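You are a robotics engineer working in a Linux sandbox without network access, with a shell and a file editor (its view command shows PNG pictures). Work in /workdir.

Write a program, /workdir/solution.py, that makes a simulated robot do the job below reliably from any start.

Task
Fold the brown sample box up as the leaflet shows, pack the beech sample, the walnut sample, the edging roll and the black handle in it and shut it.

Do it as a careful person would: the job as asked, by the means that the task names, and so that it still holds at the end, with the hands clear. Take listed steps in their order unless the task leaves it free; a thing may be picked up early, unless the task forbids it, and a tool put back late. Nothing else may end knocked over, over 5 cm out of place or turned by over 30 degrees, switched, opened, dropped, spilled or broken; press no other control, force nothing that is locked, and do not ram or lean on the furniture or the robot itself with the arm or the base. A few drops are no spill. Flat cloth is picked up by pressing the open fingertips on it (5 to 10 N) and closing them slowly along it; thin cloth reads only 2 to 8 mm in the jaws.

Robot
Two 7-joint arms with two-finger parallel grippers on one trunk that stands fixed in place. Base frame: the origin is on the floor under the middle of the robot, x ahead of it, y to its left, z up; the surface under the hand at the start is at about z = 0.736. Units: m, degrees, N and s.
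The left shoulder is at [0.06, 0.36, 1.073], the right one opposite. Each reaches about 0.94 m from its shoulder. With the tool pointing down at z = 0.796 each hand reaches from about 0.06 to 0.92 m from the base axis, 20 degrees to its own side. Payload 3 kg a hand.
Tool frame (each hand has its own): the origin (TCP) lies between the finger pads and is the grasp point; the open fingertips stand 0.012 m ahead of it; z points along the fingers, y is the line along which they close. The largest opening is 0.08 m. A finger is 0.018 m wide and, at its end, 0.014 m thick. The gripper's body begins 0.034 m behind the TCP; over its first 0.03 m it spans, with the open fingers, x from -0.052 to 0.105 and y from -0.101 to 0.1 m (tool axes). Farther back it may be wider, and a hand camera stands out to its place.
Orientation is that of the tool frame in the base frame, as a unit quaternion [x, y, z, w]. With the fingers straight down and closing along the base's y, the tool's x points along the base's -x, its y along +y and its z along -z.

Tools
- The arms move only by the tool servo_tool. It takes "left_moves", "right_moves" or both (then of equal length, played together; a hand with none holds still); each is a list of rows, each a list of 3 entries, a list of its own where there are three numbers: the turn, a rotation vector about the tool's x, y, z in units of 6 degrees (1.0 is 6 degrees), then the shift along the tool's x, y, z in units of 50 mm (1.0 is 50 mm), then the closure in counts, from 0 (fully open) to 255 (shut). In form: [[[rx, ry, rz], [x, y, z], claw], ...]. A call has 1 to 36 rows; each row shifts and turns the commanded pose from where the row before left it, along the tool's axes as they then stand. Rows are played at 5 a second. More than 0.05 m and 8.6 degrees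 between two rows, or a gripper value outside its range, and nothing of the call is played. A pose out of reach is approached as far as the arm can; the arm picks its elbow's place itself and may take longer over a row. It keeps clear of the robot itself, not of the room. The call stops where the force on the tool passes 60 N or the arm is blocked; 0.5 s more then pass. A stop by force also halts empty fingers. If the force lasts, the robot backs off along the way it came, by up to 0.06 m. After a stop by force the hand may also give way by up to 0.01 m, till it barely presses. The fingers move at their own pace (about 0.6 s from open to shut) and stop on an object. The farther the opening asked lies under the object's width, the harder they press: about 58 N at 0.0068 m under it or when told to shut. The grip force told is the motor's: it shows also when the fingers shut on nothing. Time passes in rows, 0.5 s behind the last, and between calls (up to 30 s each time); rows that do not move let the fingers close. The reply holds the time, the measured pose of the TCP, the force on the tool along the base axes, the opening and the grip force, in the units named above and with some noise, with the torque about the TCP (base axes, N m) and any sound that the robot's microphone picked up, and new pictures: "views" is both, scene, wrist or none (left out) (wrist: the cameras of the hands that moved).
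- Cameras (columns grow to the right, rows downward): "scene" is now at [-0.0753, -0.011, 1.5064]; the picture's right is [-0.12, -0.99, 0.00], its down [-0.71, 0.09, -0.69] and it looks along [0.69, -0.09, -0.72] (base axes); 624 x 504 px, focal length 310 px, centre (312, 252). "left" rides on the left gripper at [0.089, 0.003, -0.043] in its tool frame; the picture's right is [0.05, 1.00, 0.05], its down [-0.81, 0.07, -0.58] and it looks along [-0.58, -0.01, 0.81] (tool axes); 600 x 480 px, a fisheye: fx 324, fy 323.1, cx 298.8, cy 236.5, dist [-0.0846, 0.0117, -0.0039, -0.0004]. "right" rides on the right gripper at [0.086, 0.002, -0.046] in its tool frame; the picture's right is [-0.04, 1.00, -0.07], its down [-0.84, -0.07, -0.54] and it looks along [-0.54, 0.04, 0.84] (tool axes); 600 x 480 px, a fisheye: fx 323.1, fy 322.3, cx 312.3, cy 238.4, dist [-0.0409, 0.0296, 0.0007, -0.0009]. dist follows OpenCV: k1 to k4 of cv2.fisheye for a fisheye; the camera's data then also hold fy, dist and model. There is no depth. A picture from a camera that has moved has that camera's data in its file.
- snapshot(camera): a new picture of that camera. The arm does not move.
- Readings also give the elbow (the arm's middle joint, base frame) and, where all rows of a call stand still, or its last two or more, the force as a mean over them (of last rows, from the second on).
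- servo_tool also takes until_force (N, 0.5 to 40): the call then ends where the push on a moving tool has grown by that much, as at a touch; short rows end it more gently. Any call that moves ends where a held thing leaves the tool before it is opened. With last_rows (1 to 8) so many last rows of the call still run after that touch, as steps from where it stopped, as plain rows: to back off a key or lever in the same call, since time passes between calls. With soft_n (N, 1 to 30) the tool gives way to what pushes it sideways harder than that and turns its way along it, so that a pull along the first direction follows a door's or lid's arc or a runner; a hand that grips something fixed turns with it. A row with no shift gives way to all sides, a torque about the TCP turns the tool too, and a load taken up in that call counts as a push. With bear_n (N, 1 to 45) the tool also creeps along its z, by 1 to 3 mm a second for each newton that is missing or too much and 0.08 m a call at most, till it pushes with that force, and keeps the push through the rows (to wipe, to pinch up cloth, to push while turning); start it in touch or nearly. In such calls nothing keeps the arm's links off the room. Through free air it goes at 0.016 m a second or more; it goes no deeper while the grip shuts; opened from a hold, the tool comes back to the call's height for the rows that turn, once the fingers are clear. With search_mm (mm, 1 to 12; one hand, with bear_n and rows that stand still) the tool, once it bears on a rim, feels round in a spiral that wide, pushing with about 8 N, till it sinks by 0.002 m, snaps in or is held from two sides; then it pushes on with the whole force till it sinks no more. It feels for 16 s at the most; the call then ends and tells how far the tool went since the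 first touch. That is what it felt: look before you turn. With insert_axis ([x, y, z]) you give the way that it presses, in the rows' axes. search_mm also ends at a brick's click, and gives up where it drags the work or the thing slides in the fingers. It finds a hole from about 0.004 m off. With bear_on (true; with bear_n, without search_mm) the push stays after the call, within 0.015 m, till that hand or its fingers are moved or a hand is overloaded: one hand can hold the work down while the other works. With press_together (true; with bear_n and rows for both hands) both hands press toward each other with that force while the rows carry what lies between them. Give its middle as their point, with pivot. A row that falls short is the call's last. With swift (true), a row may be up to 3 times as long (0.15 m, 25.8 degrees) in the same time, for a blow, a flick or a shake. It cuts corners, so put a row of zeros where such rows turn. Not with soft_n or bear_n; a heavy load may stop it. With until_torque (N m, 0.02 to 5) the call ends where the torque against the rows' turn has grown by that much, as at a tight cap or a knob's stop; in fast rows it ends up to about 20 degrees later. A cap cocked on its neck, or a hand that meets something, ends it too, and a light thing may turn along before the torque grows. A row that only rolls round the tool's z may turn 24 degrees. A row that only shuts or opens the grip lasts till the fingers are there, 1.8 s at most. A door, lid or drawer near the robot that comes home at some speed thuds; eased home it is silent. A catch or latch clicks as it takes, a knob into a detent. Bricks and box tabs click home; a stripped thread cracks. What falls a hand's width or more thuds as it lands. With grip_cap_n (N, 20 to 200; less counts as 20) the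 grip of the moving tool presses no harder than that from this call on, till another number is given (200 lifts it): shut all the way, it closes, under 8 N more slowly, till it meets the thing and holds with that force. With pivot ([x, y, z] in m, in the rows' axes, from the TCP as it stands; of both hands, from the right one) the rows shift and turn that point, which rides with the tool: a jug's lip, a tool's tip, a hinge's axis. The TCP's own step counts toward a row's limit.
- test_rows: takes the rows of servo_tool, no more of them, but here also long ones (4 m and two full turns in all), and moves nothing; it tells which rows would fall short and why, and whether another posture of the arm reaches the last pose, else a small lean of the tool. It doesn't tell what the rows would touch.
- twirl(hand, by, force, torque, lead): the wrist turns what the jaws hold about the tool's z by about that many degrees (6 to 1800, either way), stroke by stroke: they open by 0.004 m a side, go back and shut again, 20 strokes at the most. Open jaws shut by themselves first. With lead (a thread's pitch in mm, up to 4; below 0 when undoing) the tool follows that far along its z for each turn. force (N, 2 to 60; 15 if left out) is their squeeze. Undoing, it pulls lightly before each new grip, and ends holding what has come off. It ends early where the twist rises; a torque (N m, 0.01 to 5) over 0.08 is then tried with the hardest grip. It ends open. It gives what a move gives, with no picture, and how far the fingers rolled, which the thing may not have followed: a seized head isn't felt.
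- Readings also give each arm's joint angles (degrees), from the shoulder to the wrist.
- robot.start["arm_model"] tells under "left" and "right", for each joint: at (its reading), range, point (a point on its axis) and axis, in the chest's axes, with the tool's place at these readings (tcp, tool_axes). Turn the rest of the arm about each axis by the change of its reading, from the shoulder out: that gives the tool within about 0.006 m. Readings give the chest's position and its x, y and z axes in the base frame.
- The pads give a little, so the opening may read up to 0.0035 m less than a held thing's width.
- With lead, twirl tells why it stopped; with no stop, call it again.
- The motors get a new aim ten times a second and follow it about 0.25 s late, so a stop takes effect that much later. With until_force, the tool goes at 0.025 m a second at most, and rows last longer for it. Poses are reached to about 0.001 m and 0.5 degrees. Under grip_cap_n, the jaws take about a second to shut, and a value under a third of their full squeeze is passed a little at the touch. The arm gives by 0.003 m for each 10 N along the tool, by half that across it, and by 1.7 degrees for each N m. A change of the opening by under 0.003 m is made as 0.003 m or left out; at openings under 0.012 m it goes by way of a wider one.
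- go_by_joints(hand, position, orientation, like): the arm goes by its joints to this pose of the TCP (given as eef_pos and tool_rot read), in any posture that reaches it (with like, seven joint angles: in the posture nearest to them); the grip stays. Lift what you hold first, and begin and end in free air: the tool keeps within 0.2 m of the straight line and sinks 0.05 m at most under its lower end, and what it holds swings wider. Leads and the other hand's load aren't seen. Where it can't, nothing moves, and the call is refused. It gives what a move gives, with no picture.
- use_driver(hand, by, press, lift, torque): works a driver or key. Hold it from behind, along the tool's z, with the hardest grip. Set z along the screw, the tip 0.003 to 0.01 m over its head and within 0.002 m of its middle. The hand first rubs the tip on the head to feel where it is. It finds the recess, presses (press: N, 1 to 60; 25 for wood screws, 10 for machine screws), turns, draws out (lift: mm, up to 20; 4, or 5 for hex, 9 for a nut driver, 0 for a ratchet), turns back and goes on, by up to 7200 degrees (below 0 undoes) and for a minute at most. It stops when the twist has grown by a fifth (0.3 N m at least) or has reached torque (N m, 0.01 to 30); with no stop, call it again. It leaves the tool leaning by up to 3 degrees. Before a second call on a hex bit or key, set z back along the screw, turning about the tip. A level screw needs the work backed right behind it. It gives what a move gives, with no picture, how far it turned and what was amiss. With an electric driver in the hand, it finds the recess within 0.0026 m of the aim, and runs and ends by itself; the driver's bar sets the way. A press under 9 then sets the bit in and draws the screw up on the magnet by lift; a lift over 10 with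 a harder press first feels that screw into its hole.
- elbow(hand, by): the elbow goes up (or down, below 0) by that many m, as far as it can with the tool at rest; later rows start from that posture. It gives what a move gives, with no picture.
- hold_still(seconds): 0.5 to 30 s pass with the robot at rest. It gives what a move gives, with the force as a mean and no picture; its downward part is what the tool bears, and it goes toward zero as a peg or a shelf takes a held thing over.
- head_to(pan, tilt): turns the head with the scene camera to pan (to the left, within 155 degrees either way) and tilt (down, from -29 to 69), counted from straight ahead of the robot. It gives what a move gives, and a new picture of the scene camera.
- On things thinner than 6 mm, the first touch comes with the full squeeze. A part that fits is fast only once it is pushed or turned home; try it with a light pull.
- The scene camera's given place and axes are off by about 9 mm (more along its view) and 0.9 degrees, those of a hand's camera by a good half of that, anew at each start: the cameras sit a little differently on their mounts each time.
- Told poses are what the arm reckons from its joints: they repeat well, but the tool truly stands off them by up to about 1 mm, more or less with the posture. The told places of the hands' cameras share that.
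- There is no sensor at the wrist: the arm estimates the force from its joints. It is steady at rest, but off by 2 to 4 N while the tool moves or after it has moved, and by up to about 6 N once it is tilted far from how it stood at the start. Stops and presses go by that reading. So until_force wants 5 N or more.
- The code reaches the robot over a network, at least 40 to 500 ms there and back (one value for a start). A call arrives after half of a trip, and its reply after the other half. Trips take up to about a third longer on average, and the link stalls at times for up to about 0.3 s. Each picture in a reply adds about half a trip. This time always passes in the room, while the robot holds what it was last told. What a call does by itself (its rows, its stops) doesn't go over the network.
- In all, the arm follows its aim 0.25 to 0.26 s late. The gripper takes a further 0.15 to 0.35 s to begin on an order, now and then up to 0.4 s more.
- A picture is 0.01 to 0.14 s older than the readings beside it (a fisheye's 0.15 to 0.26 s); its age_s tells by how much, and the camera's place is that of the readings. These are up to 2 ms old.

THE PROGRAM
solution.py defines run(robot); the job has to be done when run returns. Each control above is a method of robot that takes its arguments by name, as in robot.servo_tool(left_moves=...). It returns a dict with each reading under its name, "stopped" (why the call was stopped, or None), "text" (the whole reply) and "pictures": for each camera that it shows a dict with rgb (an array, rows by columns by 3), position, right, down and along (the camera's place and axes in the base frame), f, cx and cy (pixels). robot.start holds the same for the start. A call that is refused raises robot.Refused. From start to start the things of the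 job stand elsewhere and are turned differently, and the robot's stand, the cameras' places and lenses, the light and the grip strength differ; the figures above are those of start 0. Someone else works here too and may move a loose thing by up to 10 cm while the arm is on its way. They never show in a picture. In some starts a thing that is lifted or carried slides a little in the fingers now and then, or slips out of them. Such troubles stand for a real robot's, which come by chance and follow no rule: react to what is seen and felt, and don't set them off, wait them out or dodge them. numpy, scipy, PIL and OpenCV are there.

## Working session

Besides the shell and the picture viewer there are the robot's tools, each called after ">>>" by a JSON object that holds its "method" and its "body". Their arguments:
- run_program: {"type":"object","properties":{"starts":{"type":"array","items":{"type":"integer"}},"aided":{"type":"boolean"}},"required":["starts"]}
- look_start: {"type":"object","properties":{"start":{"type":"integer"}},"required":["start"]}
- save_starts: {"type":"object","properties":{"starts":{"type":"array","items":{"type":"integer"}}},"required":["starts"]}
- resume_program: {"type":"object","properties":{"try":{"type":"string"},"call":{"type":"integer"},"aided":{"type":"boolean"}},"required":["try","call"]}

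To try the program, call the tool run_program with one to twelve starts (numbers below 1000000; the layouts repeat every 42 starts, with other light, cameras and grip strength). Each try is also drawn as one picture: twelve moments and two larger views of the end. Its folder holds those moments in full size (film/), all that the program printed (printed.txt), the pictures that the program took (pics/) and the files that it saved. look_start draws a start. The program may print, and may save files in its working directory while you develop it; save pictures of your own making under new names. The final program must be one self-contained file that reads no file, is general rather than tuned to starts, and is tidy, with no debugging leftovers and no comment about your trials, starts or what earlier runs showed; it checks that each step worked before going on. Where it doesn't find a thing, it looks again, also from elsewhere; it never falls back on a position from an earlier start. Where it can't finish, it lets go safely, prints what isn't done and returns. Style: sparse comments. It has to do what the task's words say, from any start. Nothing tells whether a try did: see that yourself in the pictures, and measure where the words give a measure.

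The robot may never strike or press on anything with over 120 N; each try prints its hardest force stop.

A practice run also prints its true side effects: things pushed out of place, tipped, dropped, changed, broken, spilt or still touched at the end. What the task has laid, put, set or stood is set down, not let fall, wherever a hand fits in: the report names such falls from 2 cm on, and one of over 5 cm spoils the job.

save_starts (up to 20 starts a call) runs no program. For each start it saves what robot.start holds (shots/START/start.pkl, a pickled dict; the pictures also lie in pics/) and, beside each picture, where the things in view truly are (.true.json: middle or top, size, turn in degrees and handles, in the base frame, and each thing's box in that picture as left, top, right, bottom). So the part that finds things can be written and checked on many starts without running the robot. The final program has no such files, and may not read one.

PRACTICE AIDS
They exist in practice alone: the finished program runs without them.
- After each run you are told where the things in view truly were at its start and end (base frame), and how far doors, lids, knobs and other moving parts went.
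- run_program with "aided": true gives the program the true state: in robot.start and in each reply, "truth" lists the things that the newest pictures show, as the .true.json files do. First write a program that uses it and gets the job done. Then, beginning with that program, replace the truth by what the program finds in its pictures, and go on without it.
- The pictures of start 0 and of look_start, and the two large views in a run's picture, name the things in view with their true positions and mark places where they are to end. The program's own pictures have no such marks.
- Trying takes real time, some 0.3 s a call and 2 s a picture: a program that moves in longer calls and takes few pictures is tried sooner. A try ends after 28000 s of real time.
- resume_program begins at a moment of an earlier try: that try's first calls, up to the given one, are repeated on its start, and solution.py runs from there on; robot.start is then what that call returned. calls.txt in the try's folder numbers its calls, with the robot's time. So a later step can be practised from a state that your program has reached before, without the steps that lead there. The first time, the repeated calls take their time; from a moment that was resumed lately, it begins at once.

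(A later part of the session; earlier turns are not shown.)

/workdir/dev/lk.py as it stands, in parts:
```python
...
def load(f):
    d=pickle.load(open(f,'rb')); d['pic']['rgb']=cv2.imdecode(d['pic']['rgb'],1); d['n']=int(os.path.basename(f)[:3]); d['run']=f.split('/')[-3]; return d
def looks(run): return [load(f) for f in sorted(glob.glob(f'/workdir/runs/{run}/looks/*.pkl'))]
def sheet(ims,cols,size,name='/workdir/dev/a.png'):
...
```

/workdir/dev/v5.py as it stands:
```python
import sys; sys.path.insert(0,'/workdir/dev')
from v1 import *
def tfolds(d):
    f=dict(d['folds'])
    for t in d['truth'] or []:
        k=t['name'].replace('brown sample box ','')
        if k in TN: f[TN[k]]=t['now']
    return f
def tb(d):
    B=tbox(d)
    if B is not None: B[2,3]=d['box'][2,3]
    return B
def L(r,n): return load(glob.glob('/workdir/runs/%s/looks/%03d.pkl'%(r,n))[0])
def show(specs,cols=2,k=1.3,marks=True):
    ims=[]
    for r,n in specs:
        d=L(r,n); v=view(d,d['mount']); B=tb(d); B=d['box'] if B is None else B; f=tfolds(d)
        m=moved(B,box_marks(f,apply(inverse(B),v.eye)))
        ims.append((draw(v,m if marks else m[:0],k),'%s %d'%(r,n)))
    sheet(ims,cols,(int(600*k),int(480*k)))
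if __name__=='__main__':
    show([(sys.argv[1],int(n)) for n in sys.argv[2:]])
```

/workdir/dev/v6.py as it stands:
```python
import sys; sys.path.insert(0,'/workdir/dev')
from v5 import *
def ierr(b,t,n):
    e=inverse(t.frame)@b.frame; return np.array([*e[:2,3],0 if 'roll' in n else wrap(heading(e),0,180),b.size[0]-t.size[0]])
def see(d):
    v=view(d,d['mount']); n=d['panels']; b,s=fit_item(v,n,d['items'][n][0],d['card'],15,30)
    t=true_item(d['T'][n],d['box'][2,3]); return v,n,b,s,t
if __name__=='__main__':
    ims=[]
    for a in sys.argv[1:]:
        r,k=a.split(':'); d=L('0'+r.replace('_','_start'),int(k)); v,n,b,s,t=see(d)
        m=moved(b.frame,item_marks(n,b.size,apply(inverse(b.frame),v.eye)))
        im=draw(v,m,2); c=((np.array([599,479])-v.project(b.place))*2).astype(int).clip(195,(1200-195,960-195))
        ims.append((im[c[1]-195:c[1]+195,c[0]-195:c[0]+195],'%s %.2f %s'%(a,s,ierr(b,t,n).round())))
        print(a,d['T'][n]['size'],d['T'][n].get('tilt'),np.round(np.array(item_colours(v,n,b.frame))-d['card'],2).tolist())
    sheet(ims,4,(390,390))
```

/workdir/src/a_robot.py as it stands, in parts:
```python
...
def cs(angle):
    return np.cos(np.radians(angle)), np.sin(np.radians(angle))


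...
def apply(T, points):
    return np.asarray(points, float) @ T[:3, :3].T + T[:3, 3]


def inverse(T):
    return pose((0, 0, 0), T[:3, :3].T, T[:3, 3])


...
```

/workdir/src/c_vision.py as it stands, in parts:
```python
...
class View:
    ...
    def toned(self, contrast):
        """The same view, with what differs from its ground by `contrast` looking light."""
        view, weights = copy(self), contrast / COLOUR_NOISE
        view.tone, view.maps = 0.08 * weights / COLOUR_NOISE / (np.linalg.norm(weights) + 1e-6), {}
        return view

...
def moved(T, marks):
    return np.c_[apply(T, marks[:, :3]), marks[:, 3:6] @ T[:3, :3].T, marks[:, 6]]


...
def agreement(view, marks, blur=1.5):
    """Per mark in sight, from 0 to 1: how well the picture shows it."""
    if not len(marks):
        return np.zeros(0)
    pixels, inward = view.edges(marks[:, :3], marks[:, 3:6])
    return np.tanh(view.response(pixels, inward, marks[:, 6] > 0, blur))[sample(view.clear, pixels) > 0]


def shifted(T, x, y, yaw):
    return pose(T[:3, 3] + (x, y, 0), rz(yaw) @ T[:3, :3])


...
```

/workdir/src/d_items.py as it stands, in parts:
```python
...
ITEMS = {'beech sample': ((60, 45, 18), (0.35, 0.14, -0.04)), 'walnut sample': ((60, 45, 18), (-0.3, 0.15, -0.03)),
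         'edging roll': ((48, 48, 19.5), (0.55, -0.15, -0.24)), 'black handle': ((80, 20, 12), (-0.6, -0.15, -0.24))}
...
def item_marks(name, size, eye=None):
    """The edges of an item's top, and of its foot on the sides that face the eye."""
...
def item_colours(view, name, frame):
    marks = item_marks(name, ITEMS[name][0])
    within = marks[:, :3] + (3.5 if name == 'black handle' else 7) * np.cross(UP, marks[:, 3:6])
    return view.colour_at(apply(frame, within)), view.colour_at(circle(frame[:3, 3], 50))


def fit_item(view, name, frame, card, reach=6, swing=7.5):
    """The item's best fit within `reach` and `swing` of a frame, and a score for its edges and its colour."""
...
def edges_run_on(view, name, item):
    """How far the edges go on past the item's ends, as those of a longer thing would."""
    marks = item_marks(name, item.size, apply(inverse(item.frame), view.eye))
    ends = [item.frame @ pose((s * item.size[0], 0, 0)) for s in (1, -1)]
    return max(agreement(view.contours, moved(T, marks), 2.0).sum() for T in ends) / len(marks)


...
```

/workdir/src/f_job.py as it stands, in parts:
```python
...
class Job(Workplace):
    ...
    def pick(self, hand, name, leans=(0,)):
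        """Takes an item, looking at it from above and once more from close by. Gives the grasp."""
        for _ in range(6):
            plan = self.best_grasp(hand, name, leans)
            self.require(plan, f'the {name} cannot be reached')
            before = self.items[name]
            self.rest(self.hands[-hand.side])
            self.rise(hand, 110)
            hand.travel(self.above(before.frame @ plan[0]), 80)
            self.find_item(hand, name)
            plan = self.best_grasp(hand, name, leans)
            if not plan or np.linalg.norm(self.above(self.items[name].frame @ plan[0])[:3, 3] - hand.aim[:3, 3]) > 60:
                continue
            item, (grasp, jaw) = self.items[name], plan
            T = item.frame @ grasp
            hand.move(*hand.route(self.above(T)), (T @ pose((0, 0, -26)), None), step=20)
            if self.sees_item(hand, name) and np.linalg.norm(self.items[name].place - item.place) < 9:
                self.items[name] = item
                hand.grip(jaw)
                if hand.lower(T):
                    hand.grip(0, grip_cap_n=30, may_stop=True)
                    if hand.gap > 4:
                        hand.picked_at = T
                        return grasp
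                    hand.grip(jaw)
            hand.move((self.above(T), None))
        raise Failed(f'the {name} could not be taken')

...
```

View /workdir/dev/a.png

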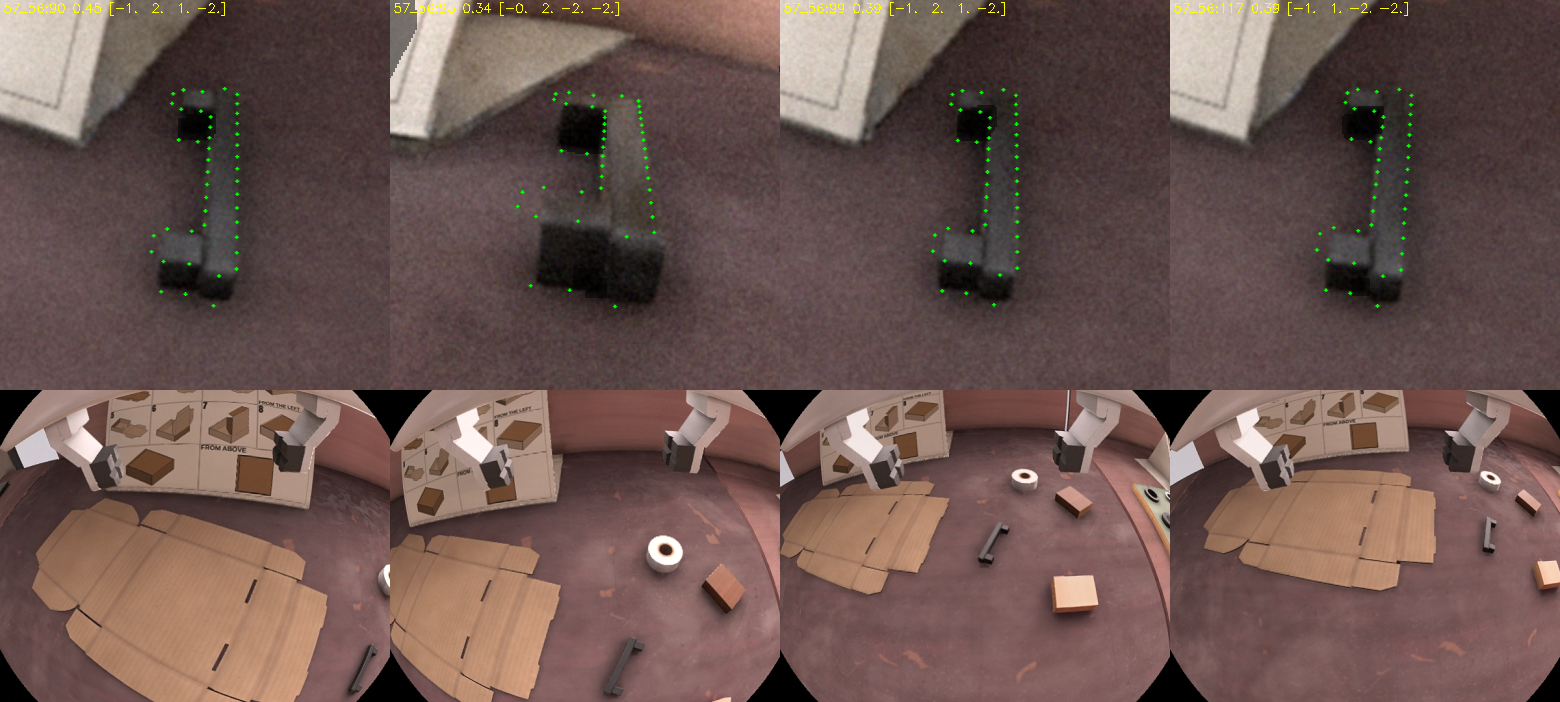

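```bash
cd /workdir && cat > dev/v11.py <<'E'
import sys; sys.path.insert(0,'/workdir/dev')
from v6 import *
rng=np.random.default_rng(0); R=[]
def feat(v,n,b,card):
    m=moved(b.frame,item_marks(n,b.size,apply(inverse(b.frame),v.eye))); own,g=item_colours(v,n,b.frame)
    sc=lambda w,bl:(lambda s:s.sum()/max(len(s),.75*len(m)))(agreement(w,m,bl))
    return [sc(v.contours,2.0),sc(v.toned(own-g),1.8),sc(v.toned((card+ITEMS[n][1]-g)*(0,1,1)),1.8),edges_run_on(v,n,b),*(own-card),*(g-card)]
for r in sorted(glob.glob('/workdir/runs/05[5-9]*')):
    for f in sorted(glob.glob(r+'/looks/*.pkl')):
        if pickle.load(open(f,'rb'))['kind']!='sees_item': continue
        d=load(f)
        if d['run']=='057_start56' and d['n']>150: continue
        v,n,b,s,t=see(d); tag=d['run'][1:3]+'_'+d['run'][9:]+':%d'%d['n']
        R.append((n,np.linalg.norm((b.place-t.place)[:2])<7,tag,feat(v,n,b,d['card'])))
        if 'handle' in n:
            a=rng.uniform(0,360); F=shifted(t.frame,*(rng.uniform(30,70)*np.array(cs(a))),0); b,s=fit_item(v,n,F,d['card'],15,30)
            if np.linalg.norm(b.place-t.place)>12: R.append((n,False,tag,feat(v,n,b,d['card'])))
pickle.dump(R,open('/tmp/feat.pkl','wb'))
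np.set_printoptions(precision=2)
for n in ITEMS:
    A=np.array([x[3] for x in R if x[0]==n and x[1]]); oncard=np.linalg.norm(A[:,8:],axis=1)<.04
    A=np.c_[A[:,:7],A[:,4]-A[:,7]-np.where(oncard,.1,.3),A[:,4]-.5*A[:,7]]
    print(n,len(A)); print(np.percentile(A,(0,5,50,95,100),axis=0))
A=np.array([x[3] for x in R if x[0]==n and not x[1]]); print(np.percentile(A[:,:4],(50,90,97,100),axis=0))
E
python3 dev/v11.py
```

```text
beech sample 101
[[ 0.73  0.79  0.21  0.14 -0.26 -0.06 -0.17  0.19  0.16]
 [ 0.77  0.86  0.42  0.15 -0.15  0.09 -0.15  0.24  0.22]
 [ 0.86  0.96  0.74  0.17  0.17  0.17 -0.04  0.37  0.37]
 [ 0.9   1.    0.92  0.27  0.64  0.21  0.02  0.53  0.67]
 [ 0.94  1.    0.99  0.31  0.85  0.23  0.05  0.63  0.76]]
walnut sample 89
[[ 0.65  0.47  0.4   0.12 -0.94  0.03 -0.17 -0.42 -0.47]
 [ 0.73  0.56  0.44  0.14 -0.71  0.08 -0.16 -0.34 -0.39]
 [ 0.82  0.77  0.77  0.17 -0.43  0.15 -0.05 -0.21 -0.2 ]
 [ 0.87  0.92  0.92  0.23  0.01  0.18  0.04 -0.08  0.07]
 [ 0.89  0.98  0.94  0.3   0.21  0.19  0.06 -0.02  0.21]]
edging roll 87
[[ 0.77  0.89  0.77  0.02  0.04 -0.19 -0.29  0.29  0.43]
 [ 0.8   0.93  0.8   0.03  0.11 -0.17 -0.29  0.45  0.47]
 [ 0.87  0.99  0.89  0.06  0.36 -0.14 -0.26  0.54  0.62]
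 [ 0.92  1.    0.96  0.12  0.61 -0.12 -0.21  0.69  0.72]
 [ 0.94  1.    0.98  0.15  0.89 -0.09 -0.17  0.8   0.85]]
black handle 88
[[ 0.3   0.34  0.34  0.01 -1.4  -0.21 -0.32 -0.79 -0.91]
 [ 0.41  0.48  0.53  0.02 -1.27 -0.21 -0.32 -0.76 -0.81]
 [ 0.66  0.74  0.78  0.04 -0.78 -0.15 -0.26 -0.5  -0.52]
 [ 0.78  0.9   0.9   0.07 -0.08 -0.1  -0.21 -0.09 -0.13]
 [ 0.8   0.92  0.92  0.11  0.53 -0.05 -0.18 -0.    0.41]]
[[0.17 0.12 0.11 0.05]
 [0.38 0.41 0.37 0.2 ]
 [0.43 0.47 0.44 0.32]
 [0.46 0.53 0.53 0.42]]
```

```bash
cd /workdir; wc -l src/*.py; cat src/a_robot.py
```

```text
  247 src/a_robot.py
   95 src/b_model.py
  283 src/c_vision.py
   87 src/d_items.py
  184 src/e_place.py
  632 src/f_job.py
  151 src/z_dev.py
 1679 total
"""Folds the sample box, packs the four samples into it and shuts it.

Lengths are in mm and angles in degrees. The box frame has its origin on the bench under the middle
of the base, y toward the lid and z up.
"""
from contextlib import suppress
from copy import copy
from functools import cached_property, partial
from itertools import product

import cv2
import numpy as np
from scipy.ndimage import map_coordinates, maximum_filter
from scipy.optimize import least_squares
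from scipy.spatial.transform import Rotation

TIP = (0, 0, 12)
UP = np.array([0.0, 0.0, 1.0])


class Failed(Exception):
    pass


def cs(angle):
    return np.cos(np.radians(angle)), np.sin(np.radians(angle))


def turn(vector):
    return cv2.Rodrigues(np.radians(np.asarray(vector, float)))[0]


def turn_vector(R):
    return Rotation.from_matrix(R).as_rotvec(degrees=True)


def rx(angle):
    return turn((angle, 0, 0))


def ry(angle):
    return turn((0, angle, 0))


def rz(angle):
    return turn((0, 0, angle))


def wrap(angle, middle=0.0, period=360.0):
    return (angle - middle + period / 2) % period - period / 2 + middle


def down(azimuth, lean=0, roll=0):
    """Tool down with its camera toward azimuth; the body leans that way and rolls to the left of it."""
    return rz(azimuth) @ rx(-roll) @ ry(lean) @ np.diag([1.0, -1.0, -1.0])


def pose(point=(0, 0, 0), R=np.eye(3), at=(0, 0, 0)):
    """The pose with rotation R that brings its own point `at` to `point`."""
    T = np.eye(4)
    T[:3, :3] = R
    T[:3, 3] = np.asarray(point, float) - R @ np.asarray(at, float)
    return T


def apply(T, points):
    return np.asarray(points, float) @ T[:3, :3].T + T[:3, 3]


def inverse(T):
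    return pose((0, 0, 0), T[:3, :3].T, T[:3, 3])


def heading(T):
    return np.degrees(np.arctan2(T[1, 0], T[0, 0]))


def blend(A, B, share):
    R = A[:3, :3] @ turn(share * turn_vector(A[:3, :3].T @ B[:3, :3]))
    return pose(A[:3, 3] + share * (B[:3, 3] - A[:3, 3]), R)


class Hand:
    """One arm. A path is a list of (pose, opening); an opening of None keeps the jaws as they are."""

    def __init__(self, rig, name):
        self.rig, self.name = rig, name
        self.side = 1 if name == 'left' else -1
        self.model = {key: np.array(value, float) for key, value in rig.arm_model[name].items()}
        self.mid_azimuth = 110 if name == 'left' else 250
        self.mount = np.eye(4)
        self.card_colour = None
        self.picked_at = None
        self.aim, self.jaw = self.pose, self.gap

    @property
    def pose(self):
        reply = self.rig.reply
        R = Rotation.from_quat(reply[self.name + '_tool_rot']).as_matrix()
        return pose(1000 * np.array(reply[self.name + '_eef_pos']), R)

    @property
    def force(self):
        return np.array(self.rig.reply[self.name + '_force'])

    @property
    def gap(self):
        return 1000 * self.rig.reply[self.name + '_finger_gap']

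    @property
    def joints(self):
        return np.array(self.rig.reply[self.name + '_joint angles'])

    @property
    def give(self):
        return apply(self.pose, TIP) - apply(self.aim, TIP)

    def forward(self, joints):
        model, T = self.model, self.rig.chest
        points, axes = [], []
        for point, axis, angle in zip(1000 * model['point'], model['axis'], joints - model['at']):
            points.append(apply(T, point))
            axes.append(T[:3, :3] @ axis)
            T = T @ pose(point, turn(axis * angle / np.linalg.norm(axis)), point)
        return T @ pose(1000 * model['tcp'], model['tool_axes'].T), np.array(points), np.array(axes)

    def posture(self, T):
        """Joint angles for T with the elbow up and a little outward, or None if it is out of reach."""
        low, high = self.model['range'].T
        low, high = low + (3, 3, 3, 38, 3, 3, 3), high - 3
        way = T[:3, 3] - apply(self.rig.chest, 1000 * self.model['point'][0])
        bearing = np.degrees(np.arctan2(way[1], way[0]))
        wrist = -self.side * (bearing + 180 - wrap(heading(T), self.mid_azimuth))
        for swivel in (np.interp(np.hypot(*way[:2]), (400, 580), (15, 35)), 10, -10):
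            joints = np.clip([-self.side * bearing - swivel, 35, swivel, 110, 0, 35, wrist], low, high)
            for _ in range(30):
                now, points, axes = self.forward(joints)
                error = np.r_[T[:3, 3] - now[:3, 3], 4 * turn_vector(T[:3, :3] @ now[:3, :3].T)]
                if np.linalg.norm(error) < 0.5:
                    return joints
                J = np.c_[np.radians(np.cross(axes, now[:3, 3] - points)), 4 * axes].T
                J[:, 2] = 0
                step = J.T @ np.linalg.solve(J @ J.T + 0.05 * np.eye(6), error)
                joints = np.clip(joints + step * min(1, 15 / np.abs(step).max()), low, high)
        return None

    def reaches(self, *poses):
        return all(self.posture(T) is not None for T in poses)

    def move(self, *path, **options):
        return self.rig.move({self: path}, **options)

    def shift(self, by, jaw=None, **options):
        return self.move((pose(by) @ self.aim, jaw), **options)

    def grip(self, jaw, **options):
        return self.move((self.aim, jaw), **options)

    def lower(self, T, jaw=None):
        """Goes to T gently. False if something is in the way."""
        stopped = self.move((T, jaw), step=4, until_force=10, may_stop=True)
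        return not stopped and self.give[2] < 3

    def route(self, T, jaw=None):
        """A straight path to T that turns the wrist the way its range allows."""
        first, last = (wrap(heading(P), self.mid_azimuth) for P in (self.aim, T))
        A, B = (pose(P[:3, 3], rz(-heading(P)) @ P[:3, :3]) for P in (self.aim, T))
        path = []
        for share in np.linspace(0, 1, 2 + int(abs(last - first) / 60))[1:]:
            P = blend(A, B, share)
            path.append((pose(P[:3, 3], rz(first + share * (last - first)) @ P[:3, :3]), jaw))
        return path

    def travel(self, T, jaw=None):
        self.move(*self.route(T, jaw))
        self.settle()

    def settle(self):
        """In free air: brings the elbow clear of the bench and the other arm, and the tool onto its aim."""
        joints = self.posture(self.aim)
        if joints is None:
            return
        elbow_way = self.forward(joints)[1][3] - self.forward(self.joints)[1][3]
        if np.linalg.norm(elbow_way) > 45 or np.linalg.norm(self.give) > 1.8:
            with suppress(Failed):
                self.rig.call('go_by_joints', hand=self.name, position=(self.aim[:3, 3] / 1000).tolist(),
                              orientation=Rotation.from_matrix(self.aim[:3, :3]).as_quat().tolist(),
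                              like=joints.tolist())


class Rig:
    def __init__(self, robot):
        self.robot, self.reply = robot, robot.start
        self.arm_model = robot.start['arm_model']
        self.chest = pose(1000 * np.array(self.reply['chest position']), np.array(self.reply['chest axes']).T)
        self.left, self.right = Hand(self, 'left'), Hand(self, 'right')
        self.clicks = 0

    def call(self, tool, **arguments):
        try:
            reply = getattr(self.robot, tool)(**arguments)
        except self.robot.Refused as refusal:
            raise Failed(f'{tool} was refused: {refusal}') from None
        if 'left_eef_pos' in reply:
            self.reply = reply
        self.clicks += sum(line.count('click') for line in reply['text'].splitlines() if 'heard' in line)
        return reply

    def wait(self, seconds):
        self.call('hold_still', seconds=seconds)

    def move(self, paths, step=45.0, swing=8.0, may_stop=False, **options):
        """Plays the hands' paths together, waypoint by waypoint. Returns why it stopped, if it did."""
        rows = {hand: [] for hand in paths}
        for index in range(max(map(len, paths.values()))):
            goals = {hand: path[min(index, len(path) - 1)] for hand, path in paths.items()}
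            changes = {hand: inverse(hand.aim) @ goals[hand][0] for hand in paths}
            turns = {hand: turn_vector(changes[hand][:3, :3]) for hand in paths}
            count = max(max(np.linalg.norm(changes[hand][:3, 3]) / step, np.linalg.norm(turns[hand]) / swing)
                        for hand in paths)
            count = max(1, int(np.ceil(count - 1e-6)))
            for hand, (goal, jaw) in goals.items():
                hand.aim, hand.jaw = goal, hand.jaw if jaw is None else jaw
                closure = int(round(np.clip(255 * (1 - hand.jaw / 80), 0, 255)))
                for row in range(count):
                    shift = turn(turns[hand] * row / count).T @ changes[hand][:3, 3] / count
                    rows[hand].append([(turns[hand] / count / 6).tolist(), (shift / 50).tolist(), closure])
        stopped = None
        try:
            for first in range(0, len(next(iter(rows.values()))), 36):
                moves = {hand.name + '_moves': rows[hand][first:first + 36] for hand in paths}
                reply = self.call('servo_tool', **moves, **options)
                stopped = reply['stopped']
                if stopped and may_stop:
                    break
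                if stopped:
                    raise Failed(f'a move was stopped: {stopped}')
            if not stopped and any(np.linalg.norm(hand.give) > 22 for hand in paths):
                raise Failed('a hand fell short of its aim')
        except Failed:
            for hand in paths:
                hand.aim = hand.pose
            raise
        for hand in paths:
            if stopped or hand.name + ' hand out of reach' in reply['text']:
                hand.aim = hand.pose
        return stopped
```

```bash
cd /workdir; cat src/b_model.py src/c_vision.py
```

```text
CARD = 3.0
WALL = 49.2
SIDE_X, EAR_Y, END_Y, WING_X, LID_Y, FLAP_Y = 86.5, 78.2, 81.6, 81.9, 130.8, 284.1


def mirrored(half):
    return half + [(-x, y) for x, y in reversed(half)]


def cut_blank():
    """Panel: (parent, a point of its crease, the direction it points in, outline), all lying flat."""
    panels = {
        'base': (None, (0, 0), 0, mirrored([(SIDE_X, -END_Y), (SIDE_X, END_Y)])),
        'front': ('base', (0, -END_Y), -90, mirrored([(88.3, -END_Y), (88.3, -130.5)])),
        'top': ('front', (0, -130.5), -90, mirrored([(84.5, -130.5), (84.5, -137.4)])),
        'inner': ('top', (0, -137.4), -90, mirrored([(83.8, -137.4), (81, -183.5), (65, -183.5), (65, -186.7),
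                                                     (31, -186.7), (31, -183.5)])),
        'back': ('base', (0, END_Y), 90, mirrored([(87, END_Y), (87, LID_Y)])),
        'lid': ('back', (0, LID_Y), 90, mirrored([(WING_X, LID_Y), (WING_X, FLAP_Y)])),
        'flap': ('lid', (0, FLAP_Y), 90, mirrored([(78, FLAP_Y), (66.4, 325.5)])),
    }
    wing = [(WING_X, 137), (90, 138.9), (100, 145.6), (110, 158), (123.6, 182), (123.6, 261.7), (WING_X, 278.3)]
    ears = {e: [(90.5, EAR_Y), (90.5, end), (123.8, end), (133.8, end - 20), (133.8, EAR_Y)]
            for e, end in ((-1, 136.7), (1, 134.6))}
    for s in (1, -1):
        side = [(SIDE_X, -EAR_Y), (SIDE_X + WALL, -EAR_Y), (SIDE_X + WALL, EAR_Y), (SIDE_X, EAR_Y)]
        panels['side', s] = ('base', (s * SIDE_X, 0), 90 - 90 * s, [(s * x, y) for x, y in side])
        panels['wing', s] = ('lid', (s * WING_X, 0), 90 - 90 * s, [(s * x, y) for x, y in wing])
        for e in (1, -1):
            panels['ear', s, e] = (('side', s), (0, e * EAR_Y), 90 * e, [(s * x, e * y) for x, y in ears[e]])
    return panels


PANELS = cut_blank()


def carried_by(name):
    return [name] + [child for other, panel in PANELS.items() if panel[0] == name for child in carried_by(other)]


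def panel_frames(folds):
    frames = {None: np.eye(4)}
    for name, (parent, crease, direction, _) in PANELS.items():
        c, s = cs(direction)
        pivot = (*crease, CARD / 2)
        frames[name] = frames[parent] @ pose(pivot, turn(folds[name] * np.array([s, -c, 0])), pivot)
    return frames


def shell(x, y, z, spacing=9):
    axes = [np.linspace(a, b, 2 + int(abs(b - a) / spacing)) for a, b in (x, y, z)]
    grid = np.stack(np.meshgrid(*axes, indexing='ij'), -1)
    outer = np.ones(grid.shape[:3], bool)
    outer[1:-1, 1:-1, 1:-1] = False
    return grid[outer]


BODY = [((-22, 22), (-101, 101), (-100, -34)), ((-32, 32), (-60, 60), (-100, -45)),
        ((-52, -20), (-28, 28), (-95, -45)), ((-48, 48), (-48, 48), (-260, -100))]
BRACKET = [((70, 105), (-22, 22), (-72, -42)), ((30, 85), (-15, 15), (-100, -70))]
BODY_POINTS = np.concatenate([shell(*block, spacing=16) for block in BODY + BRACKET])


def finger_blocks(jaw):
    blocks = [((-9, 9), (jaw / 2, jaw / 2 + 14), (-14, 12)), ((-10, 10), (jaw / 2, jaw / 2 + 26), (-34, -14))]
    return blocks + [(x, (-y[1], -y[0]), z) for x, y, z in blocks]


def gripper_points(jaw):
    return np.concatenate([BODY_POINTS] + [shell(*block) for block in finger_blocks(jaw)])


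class Block:
    """A thing on the bench: a frame under its middle with x along it, and its length, width and height."""

    def __init__(self, frame, size):
        self.frame, self.size = frame, np.array(size, float)

    @property
    def place(self):
        return self.frame[:3, 3]

    def points(self):
        length, width, height = self.size
        return apply(self.frame, shell((-length / 2, length / 2), (-width / 2, width / 2), (0, height), 12))

    def distance(self, points):
        excess = np.abs(apply(inverse(self.frame), points) - UP * self.size / 2) - self.size / 2
        return (np.linalg.norm(np.maximum(excess, 0), axis=-1) + np.minimum(excess.max(-1), 0)).min(-1)


def clearance(points, blocks):
    return np.min([block.distance(points) for block in blocks], axis=0)


COLOUR_NOISE = np.array([0.1, 0.035, 0.045])


class View:
    """One picture, as lightness, redness and yellowness, with its camera. `mount` corrects the camera's place."""

    tone = (1, 0, 0)

    def __init__(self, picture, mount=np.eye(4), hidden=()):
        self.lens = picture
        axes = np.column_stack([picture[key] for key in ('right', 'down', 'along')])
        self.told = pose(1000 * np.array(picture['position']), Rotation.from_matrix(axes).as_matrix())
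        self.mount = mount
        rgb = picture['rgb'].astype(np.float32)
        self.colour = np.log(rgb + 12) @ np.float32([(0.45, 0.5, 0.05), (1, -1, 0), (0, 1, -1)]).T
        self.clear = cv2.erode((cv2.blur(rgb.max(2), (3, 3)) > 5).astype(np.uint8), np.ones((9, 9)), borderValue=0)
        for points in hidden:
            ahead = points[apply(inverse(self.frame), points)[:, 2] > 5]
            if len(ahead) > 2:
                cv2.fillConvexPoly(self.clear, cv2.convexHull(self.project(ahead).astype(np.int32)), 0)
        self.maps = {}

    @property
    def frame(self):
        return self.told @ self.mount

    @property
    def eye(self):
        return self.frame[:3, 3]

    @cached_property
    def contours(self):
        return Contours(self)

    def toned(self, contrast):
        """The same view, with what differs from its ground by `contrast` looking light."""
        view, weights = copy(self), contrast / COLOUR_NOISE
        view.tone, view.maps = 0.08 * weights / COLOUR_NOISE / (np.linalg.norm(weights) + 1e-6), {}
        return view

    def colour_at(self, points):
        return np.median(sample(self.colour, self.project(points)), axis=0)

    def project(self, points):
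        lens, local = self.lens, apply(inverse(self.frame), points)
        if lens.get('model') == 'fisheye':
            radius = np.hypot(local[..., 0], local[..., 1]) + 1e-9
            angle = np.minimum(np.arctan2(radius, local[..., 2]), 1.4)
            scale = angle * np.polyval([*lens['dist'][::-1], 1], angle * angle) / radius
        else:
            scale = 1 / np.maximum(local[..., 2], 1)
        return local[..., :2] * scale[..., None] * (lens['f'], lens.get('fy', lens['f'])) + (lens['cx'], lens['cy'])

    def edges(self, points, tangents):
        """Pixels of edge points, and unit vectors toward the face that lies on the tangents' left."""
        pixels = self.project(points)
        along = self.project(points + tangents) - pixels
        return pixels, along[..., ::-1] * (1, -1) / (np.linalg.norm(along, axis=-1, keepdims=True) + 1e-9)

    def response(self, pixels, inward, fluted, blur):
        """How well the picture shows a light face's edge there, or the dotted cut of corrugated card."""
        if blur not in self.maps:
            grey = self.colour @ np.float32(self.tone)
            dy, dx = np.gradient(smooth(grey, 0.9))
            xx, xy, yy = (smooth(product, 1.8) for product in (dx * dx, dx * dy, dy * dy))
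            dots = np.sqrt(np.maximum(xx + yy - np.hypot(xx - yy, 2 * xy), 0) / 2)
            dots = (smooth(dots, blur) - smooth(dots, 6 + 2 * blur)) * np.hypot(blur, 3)
            dy, dx = np.gradient(smooth(grey, blur) * np.hypot(blur, 1))
            self.maps[blur] = np.dstack([dx, dy, dots, self.clear]).astype(np.float32)
        found = sample(self.maps[blur], pixels)
        step = found[..., 0] * inward[..., 0] + found[..., 1] * inward[..., 1]
        across = np.abs(found[..., 0] * inward[..., 1] - found[..., 1] * inward[..., 0])
        return np.maximum(np.where(fluted, found[..., 2], step - across / 2), 0) * found[..., 3] / 0.07


class Contours(View):
    """A view that responds to any sharp edge, whatever lies on its two sides."""

    def __init__(self, view):
        vars(self).update(vars(view), maps={})
        dy, dx = np.gradient(smooth(self.colour, 1.2), axis=(0, 1))
        grain = np.median(np.hypot(dx, dy)[self.clear > 0][::9], axis=0) + 0.02 * COLOUR_NOISE
        doubled = (((dx + 1j * dy) / grain) ** 2).sum(2)
        strength = np.sqrt(np.abs(doubled))
        ridge = np.maximum(strength - smooth(strength, 2.5), 0) ** 2
        doubled *= self.clear * ridge / (ridge + 1.5) / (strength ** 2 + 1e-6)
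        self.field = np.dstack([doubled.real, doubled.imag]).astype(np.float32)

    def response(self, pixels, inward, fluted, blur):
        if blur not in self.maps:
            self.maps[blur] = smooth(self.field, blur) * np.hypot(blur, 2)
        found, doubled = sample(self.maps[blur], pixels), (inward[..., 0] + 1j * inward[..., 1]) ** 2
        return np.maximum(found[..., 0] * doubled.real + found[..., 1] * doubled.imag - 0.1, 0)


class Plan(View):
    """Views merged into one picture of the bench from straight above."""

    def __init__(self, views, level):
        self.level = level
        grid = np.stack(np.meshgrid(np.arange(260, 1080, 2), np.arange(600, -640, -2), [level + 16]), -1)[:, :, 0]
        total, weights = 0, 1e-6
        for view in views:
            pixels = view.project(grid)
            weight = sample(view.clear, pixels) * (300 / np.linalg.norm(grid - view.eye, axis=2)) ** 4
            total, weights = total + sample(view.colour, pixels) * weight[..., None], weights + weight
        self.colour = (total / weights[..., None]).astype(np.float32)
        self.clear = cv2.erode((weights > 0.03).astype(np.uint8), np.ones((9, 9)))
        self.maps = {}

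    def project(self, points):
        return (points[..., :2] - (260, 600)) / (2, -2)


def smooth(image, sigma):
    return cv2.GaussianBlur(image, (0, 0), sigma)


def sample(image, pixels):
    flat = np.clip(pixels, -9, 9999).astype(np.float32).reshape(-1, 2)
    grid = np.pad(flat, ((0, -len(flat) % 1024), (0, 0))).reshape(-1, 1024, 2)
    found = cv2.remap(image, grid, None, cv2.INTER_LINEAR)
    return found.reshape(-1, *image.shape[2:])[:len(flat)].reshape(*pixels.shape[:-1], *image.shape[2:])


def trace(line, height, spacing, fluted=False):
    """Edge marks along a polyline: rows of point, tangent and whether the edge is fluted."""
    marks = []
    for a, b in zip(np.array(line[:-1], float), np.array(line[1:], float)):
        length = np.linalg.norm(b - a)
        count = int(length / spacing + 0.3)
        marks += [(*(a + (b - a) * (k + 0.5) / count), height, *(b - a) / length, 0, fluted) for k in range(count)]
    return np.array(marks, float).reshape(-1, 7)


def moved(T, marks):
    return np.c_[apply(T, marks[:, :3]), marks[:, 3:6] @ T[:3, :3].T, marks[:, 6]]


def ring(x0, x1, y0, y1):
    return [(x0, y0), (x1, y0), (x1, y1), (x0, y1), (x0, y0)]


def cut_edges(name):
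    """A panel's free edges, anticlockwise."""
    outline = PANELS[name][3]
    if name in ('front', 'back'):
        return [outline[:2], outline[2:]]
    if name == 'inner':
        return [outline[::-1]]
    if name == 'flap':
        return [outline]
    if name == 'base':
        return [ring(29.5, 66, -76.1, -71.7)[::-1], ring(-66, -29.5, -76.1, -71.7)[::-1]]
    if name[0] == 'side':
        return [outline[1:3][::name[1]]]
    if name[0] == 'ear':
        return [outline[1:][::-name[1] * name[2]]]
    return [outline[::name[1]]] if name[0] == 'wing' else []


def box_marks(folds, eye, names=PANELS, spacing=6):
    """The edges that the box shows to a camera at `eye`, in the box's frame."""
    frames, marks = panel_frames(folds), [np.zeros((0, 7))]
    for name in names:
        T = frames[name]
        inside_seen = apply(inverse(T), eye)[2] > CARD
        if T[2, 2] > (0.7 if isinstance(name, tuple) else 0.3) and inside_seen:
            marks += [moved(T, trace(line, CARD, spacing)) for line in cut_edges(name)]
        elif isinstance(name, tuple):
            cut = moved(T, trace(cut_edges(name)[0], CARD / 2, spacing, True))
            outward, sight = np.cross(cut[:, 3:6], T[:3, 2]), eye - cut[:, :3]
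            facing = np.sum(outward * sight, 1) > 0.5 * np.linalg.norm(sight, axis=1)
            marks.append(cut[facing & (np.abs(cut[:, 3:6] @ T[:3, 1]) > 0.8)])
        elif name == 'top' and T[2, 2] < -0.7:
            marks.append(moved(T, trace(ring(-84, 84, -138.6, -129.3)[::-1], 0, spacing)))
        elif name == 'front' and apply(inverse(T), eye)[2] < -60:
            marks.append(moved(T, trace([(-88.3, -128), (-88.3, -80.5), (88.3, -80.5), (88.3, -128)], 0, spacing)))
        elif name == 'lid' and T[2, 2] < -0.95:
            marks.append(moved(T, trace(ring(-83.4, 83.4, LID_Y - 1.5, FLAP_Y + 1.5)[::-1], 0, spacing)))
    marks = np.concatenate(marks)
    for name, (_, _, _, outline) in PANELS.items():
        ends, start = apply(inverse(frames[name]), marks[:, :3]), apply(inverse(frames[name]), eye)
        behind = (ends[:, 2] - CARD / 2) * np.sign(start[2]) < -1.2
        hits = start + (ends - start) * (CARD / 2 - start[2]) / (ends[:, 2:] - start[2] + 1e-9)
        within = (hits[:, :2] > np.min(outline, 0) - 3) & (hits[:, :2] < np.max(outline, 0) + 3)
        marks = marks[~(behind & within.all(1))]
    return marks


def agreement(view, marks, blur=1.5):
    """Per mark in sight, from 0 to 1: how well the picture shows it."""
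    if not len(marks):
        return np.zeros(0)
    pixels, inward = view.edges(marks[:, :3], marks[:, 3:6])
    return np.tanh(view.response(pixels, inward, marks[:, 6] > 0, blur))[sample(view.clear, pixels) > 0]


def shifted(T, x, y, yaw):
    return pose(T[:3, 3] + (x, y, 0), rz(yaw) @ T[:3, :3])


def sweep(view, marks, T, reach, step, yaws, blur, count=1):
    """Tries the marks at a grid of places round T and gives the best few."""
    offsets = np.arange(-reach, reach + step / 2, step)
    grid = np.stack(np.meshgrid(offsets, offsets, [0], indexing='ij'), -1)
    scores = []
    for yaw in yaws:
        placed = moved(shifted(T, 0, 0, yaw), marks)
        pixels, inward = view.edges(grid + placed[:, :3], placed[:, 3:6])
        scores.append(np.tanh(view.response(pixels, inward, placed[:, 6] > 0, blur)).mean(-1))
    scores = np.array(scores)
    peaks = np.argwhere(scores == maximum_filter(scores, 3))
    peaks = sorted(peaks, key=lambda peak: -scores[tuple(peak)])[:count]
    return [shifted(T, offsets[i], offsets[j], yaws[k]) for k, i, j in peaks]


def snap_to_edges(view, marks, reach):
    """Looks for each mark's edge within `reach` pixels; gives the function that measures the misfit."""
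    pixels, inward = view.edges(marks[:, :3], marks[:, 3:6])
    offsets = np.arange(-reach, reach + 0.1, 0.25)
    probes = pixels[:, None] + offsets[:, None] * inward[:, None]
    along = (inward[:, ::-1] * (1, -1))[:, None]
    profiles = np.mean([view.response(probes + k * along, inward[:, None], marks[:, 6:] > 0, 1.0)
                        for k in (-3, 0, 3)], axis=0)
    best = profiles.argmax(1)
    weights = np.tanh(profiles.max(1)) ** 2 * (best > 0) * (best < len(offsets) - 1) * sample(view.clear, pixels)
    targets = probes[np.arange(len(best)), best]
    return lambda points: weights * np.sum((view.project(points) - targets) * inward, axis=1)


def fit(views, marks, T, reaches=(6, 3)):
    for reach in reaches:
        misfits = [snap_to_edges(view, moved(T, marks), reach) for view in views]

        def residuals(change):
            points = apply(shifted(T, *change), marks[:, :3])
            return np.concatenate([misfit(points) for misfit in misfits] + [0.1 * change])

        T = shifted(T, *least_squares(residuals, np.zeros(3), loss='cauchy', f_scale=reach / 3).x)
    return T


def locate(view, marks, T, reach, step, yaws, blur, trust=0.0):
    """The best fit of the marks near T, and its score. With `trust`, a fit counts less the further it lies."""
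    if len(marks) < 10:
        return T, 0.0
    results = []
    for guess in [T] + sweep(view, marks[::1 + len(marks) // 100], T, reach, step, yaws, blur, 4):
        swing = (yaws[1] - yaws[0]) * np.linspace(-0.7, 0.7, 5)
        guess = fit([view], marks, sweep(view, marks, guess, step, step / 3, swing, max(1.5, blur / 2))[0], (4, 2))
        results.append((guess, agreement(view, moved(guess, marks)), np.linalg.norm(guess[:3, 3] - T[:3, 3])))
    T, seen, _ = max(results, key=lambda result: result[1].sum() * (1 - trust * result[2]))
    return T, seen.sum() / max(len(seen), 25)


def calibrate(views, blank):
    """Fits each hand camera's mount and the flat blank's place. `views` holds a list of views per hand."""
    useful = [view for view in sum(views.values(), []) if len(agreement(view, moved(blank, FLAT_MARKS))) > 70]
    roughs = [locate(view, FLAT_MARKS, blank, 25, 5, (-2, 0, 2), 4.0)[0] for view in useful]
    misfits = [snap_to_edges(view, moved(rough, FLAT_MARKS), 10) for view, rough in zip(useful, roughs)]

    def residuals(x):
        for own, mount in zip(views.values(), x[3:].reshape(-1, 6)):
            for view in own:
                view.mount = pose(mount[:3], turn(mount[3:] / 8))
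        points = apply(shifted(blank, *x[:3]), FLAT_MARKS[:, :3])
        return np.concatenate([misfit(points) for misfit in misfits] + [0.1 * x[3:]])

    x = np.zeros(3 + 6 * len(views))
    for reach in (6, 3, 2):
        x = least_squares(residuals, x, loss='soft_l1', f_scale=reach / 4).x
        residuals(x)
        placed = moved(shifted(blank, *x[:3]), FLAT_MARKS)
        misfits = [snap_to_edges(view, placed, reach) for view in useful]
    return shifted(blank, *x[:3]), np.percentile([agreement(view, placed).mean() for view in useful], 15)


STAND_FACE = pose(R=ry(27) @ np.array([[0, 0, -1], [-1, 0, 0], [0, 1, 0]]))
STAND_MARKS = moved(STAND_FACE, trace(ring(-210, 210, 0, 297), 0, 12))
FLAT_MARKS = box_marks(dict.fromkeys(PANELS, 0.0), 1000 * UP)
```

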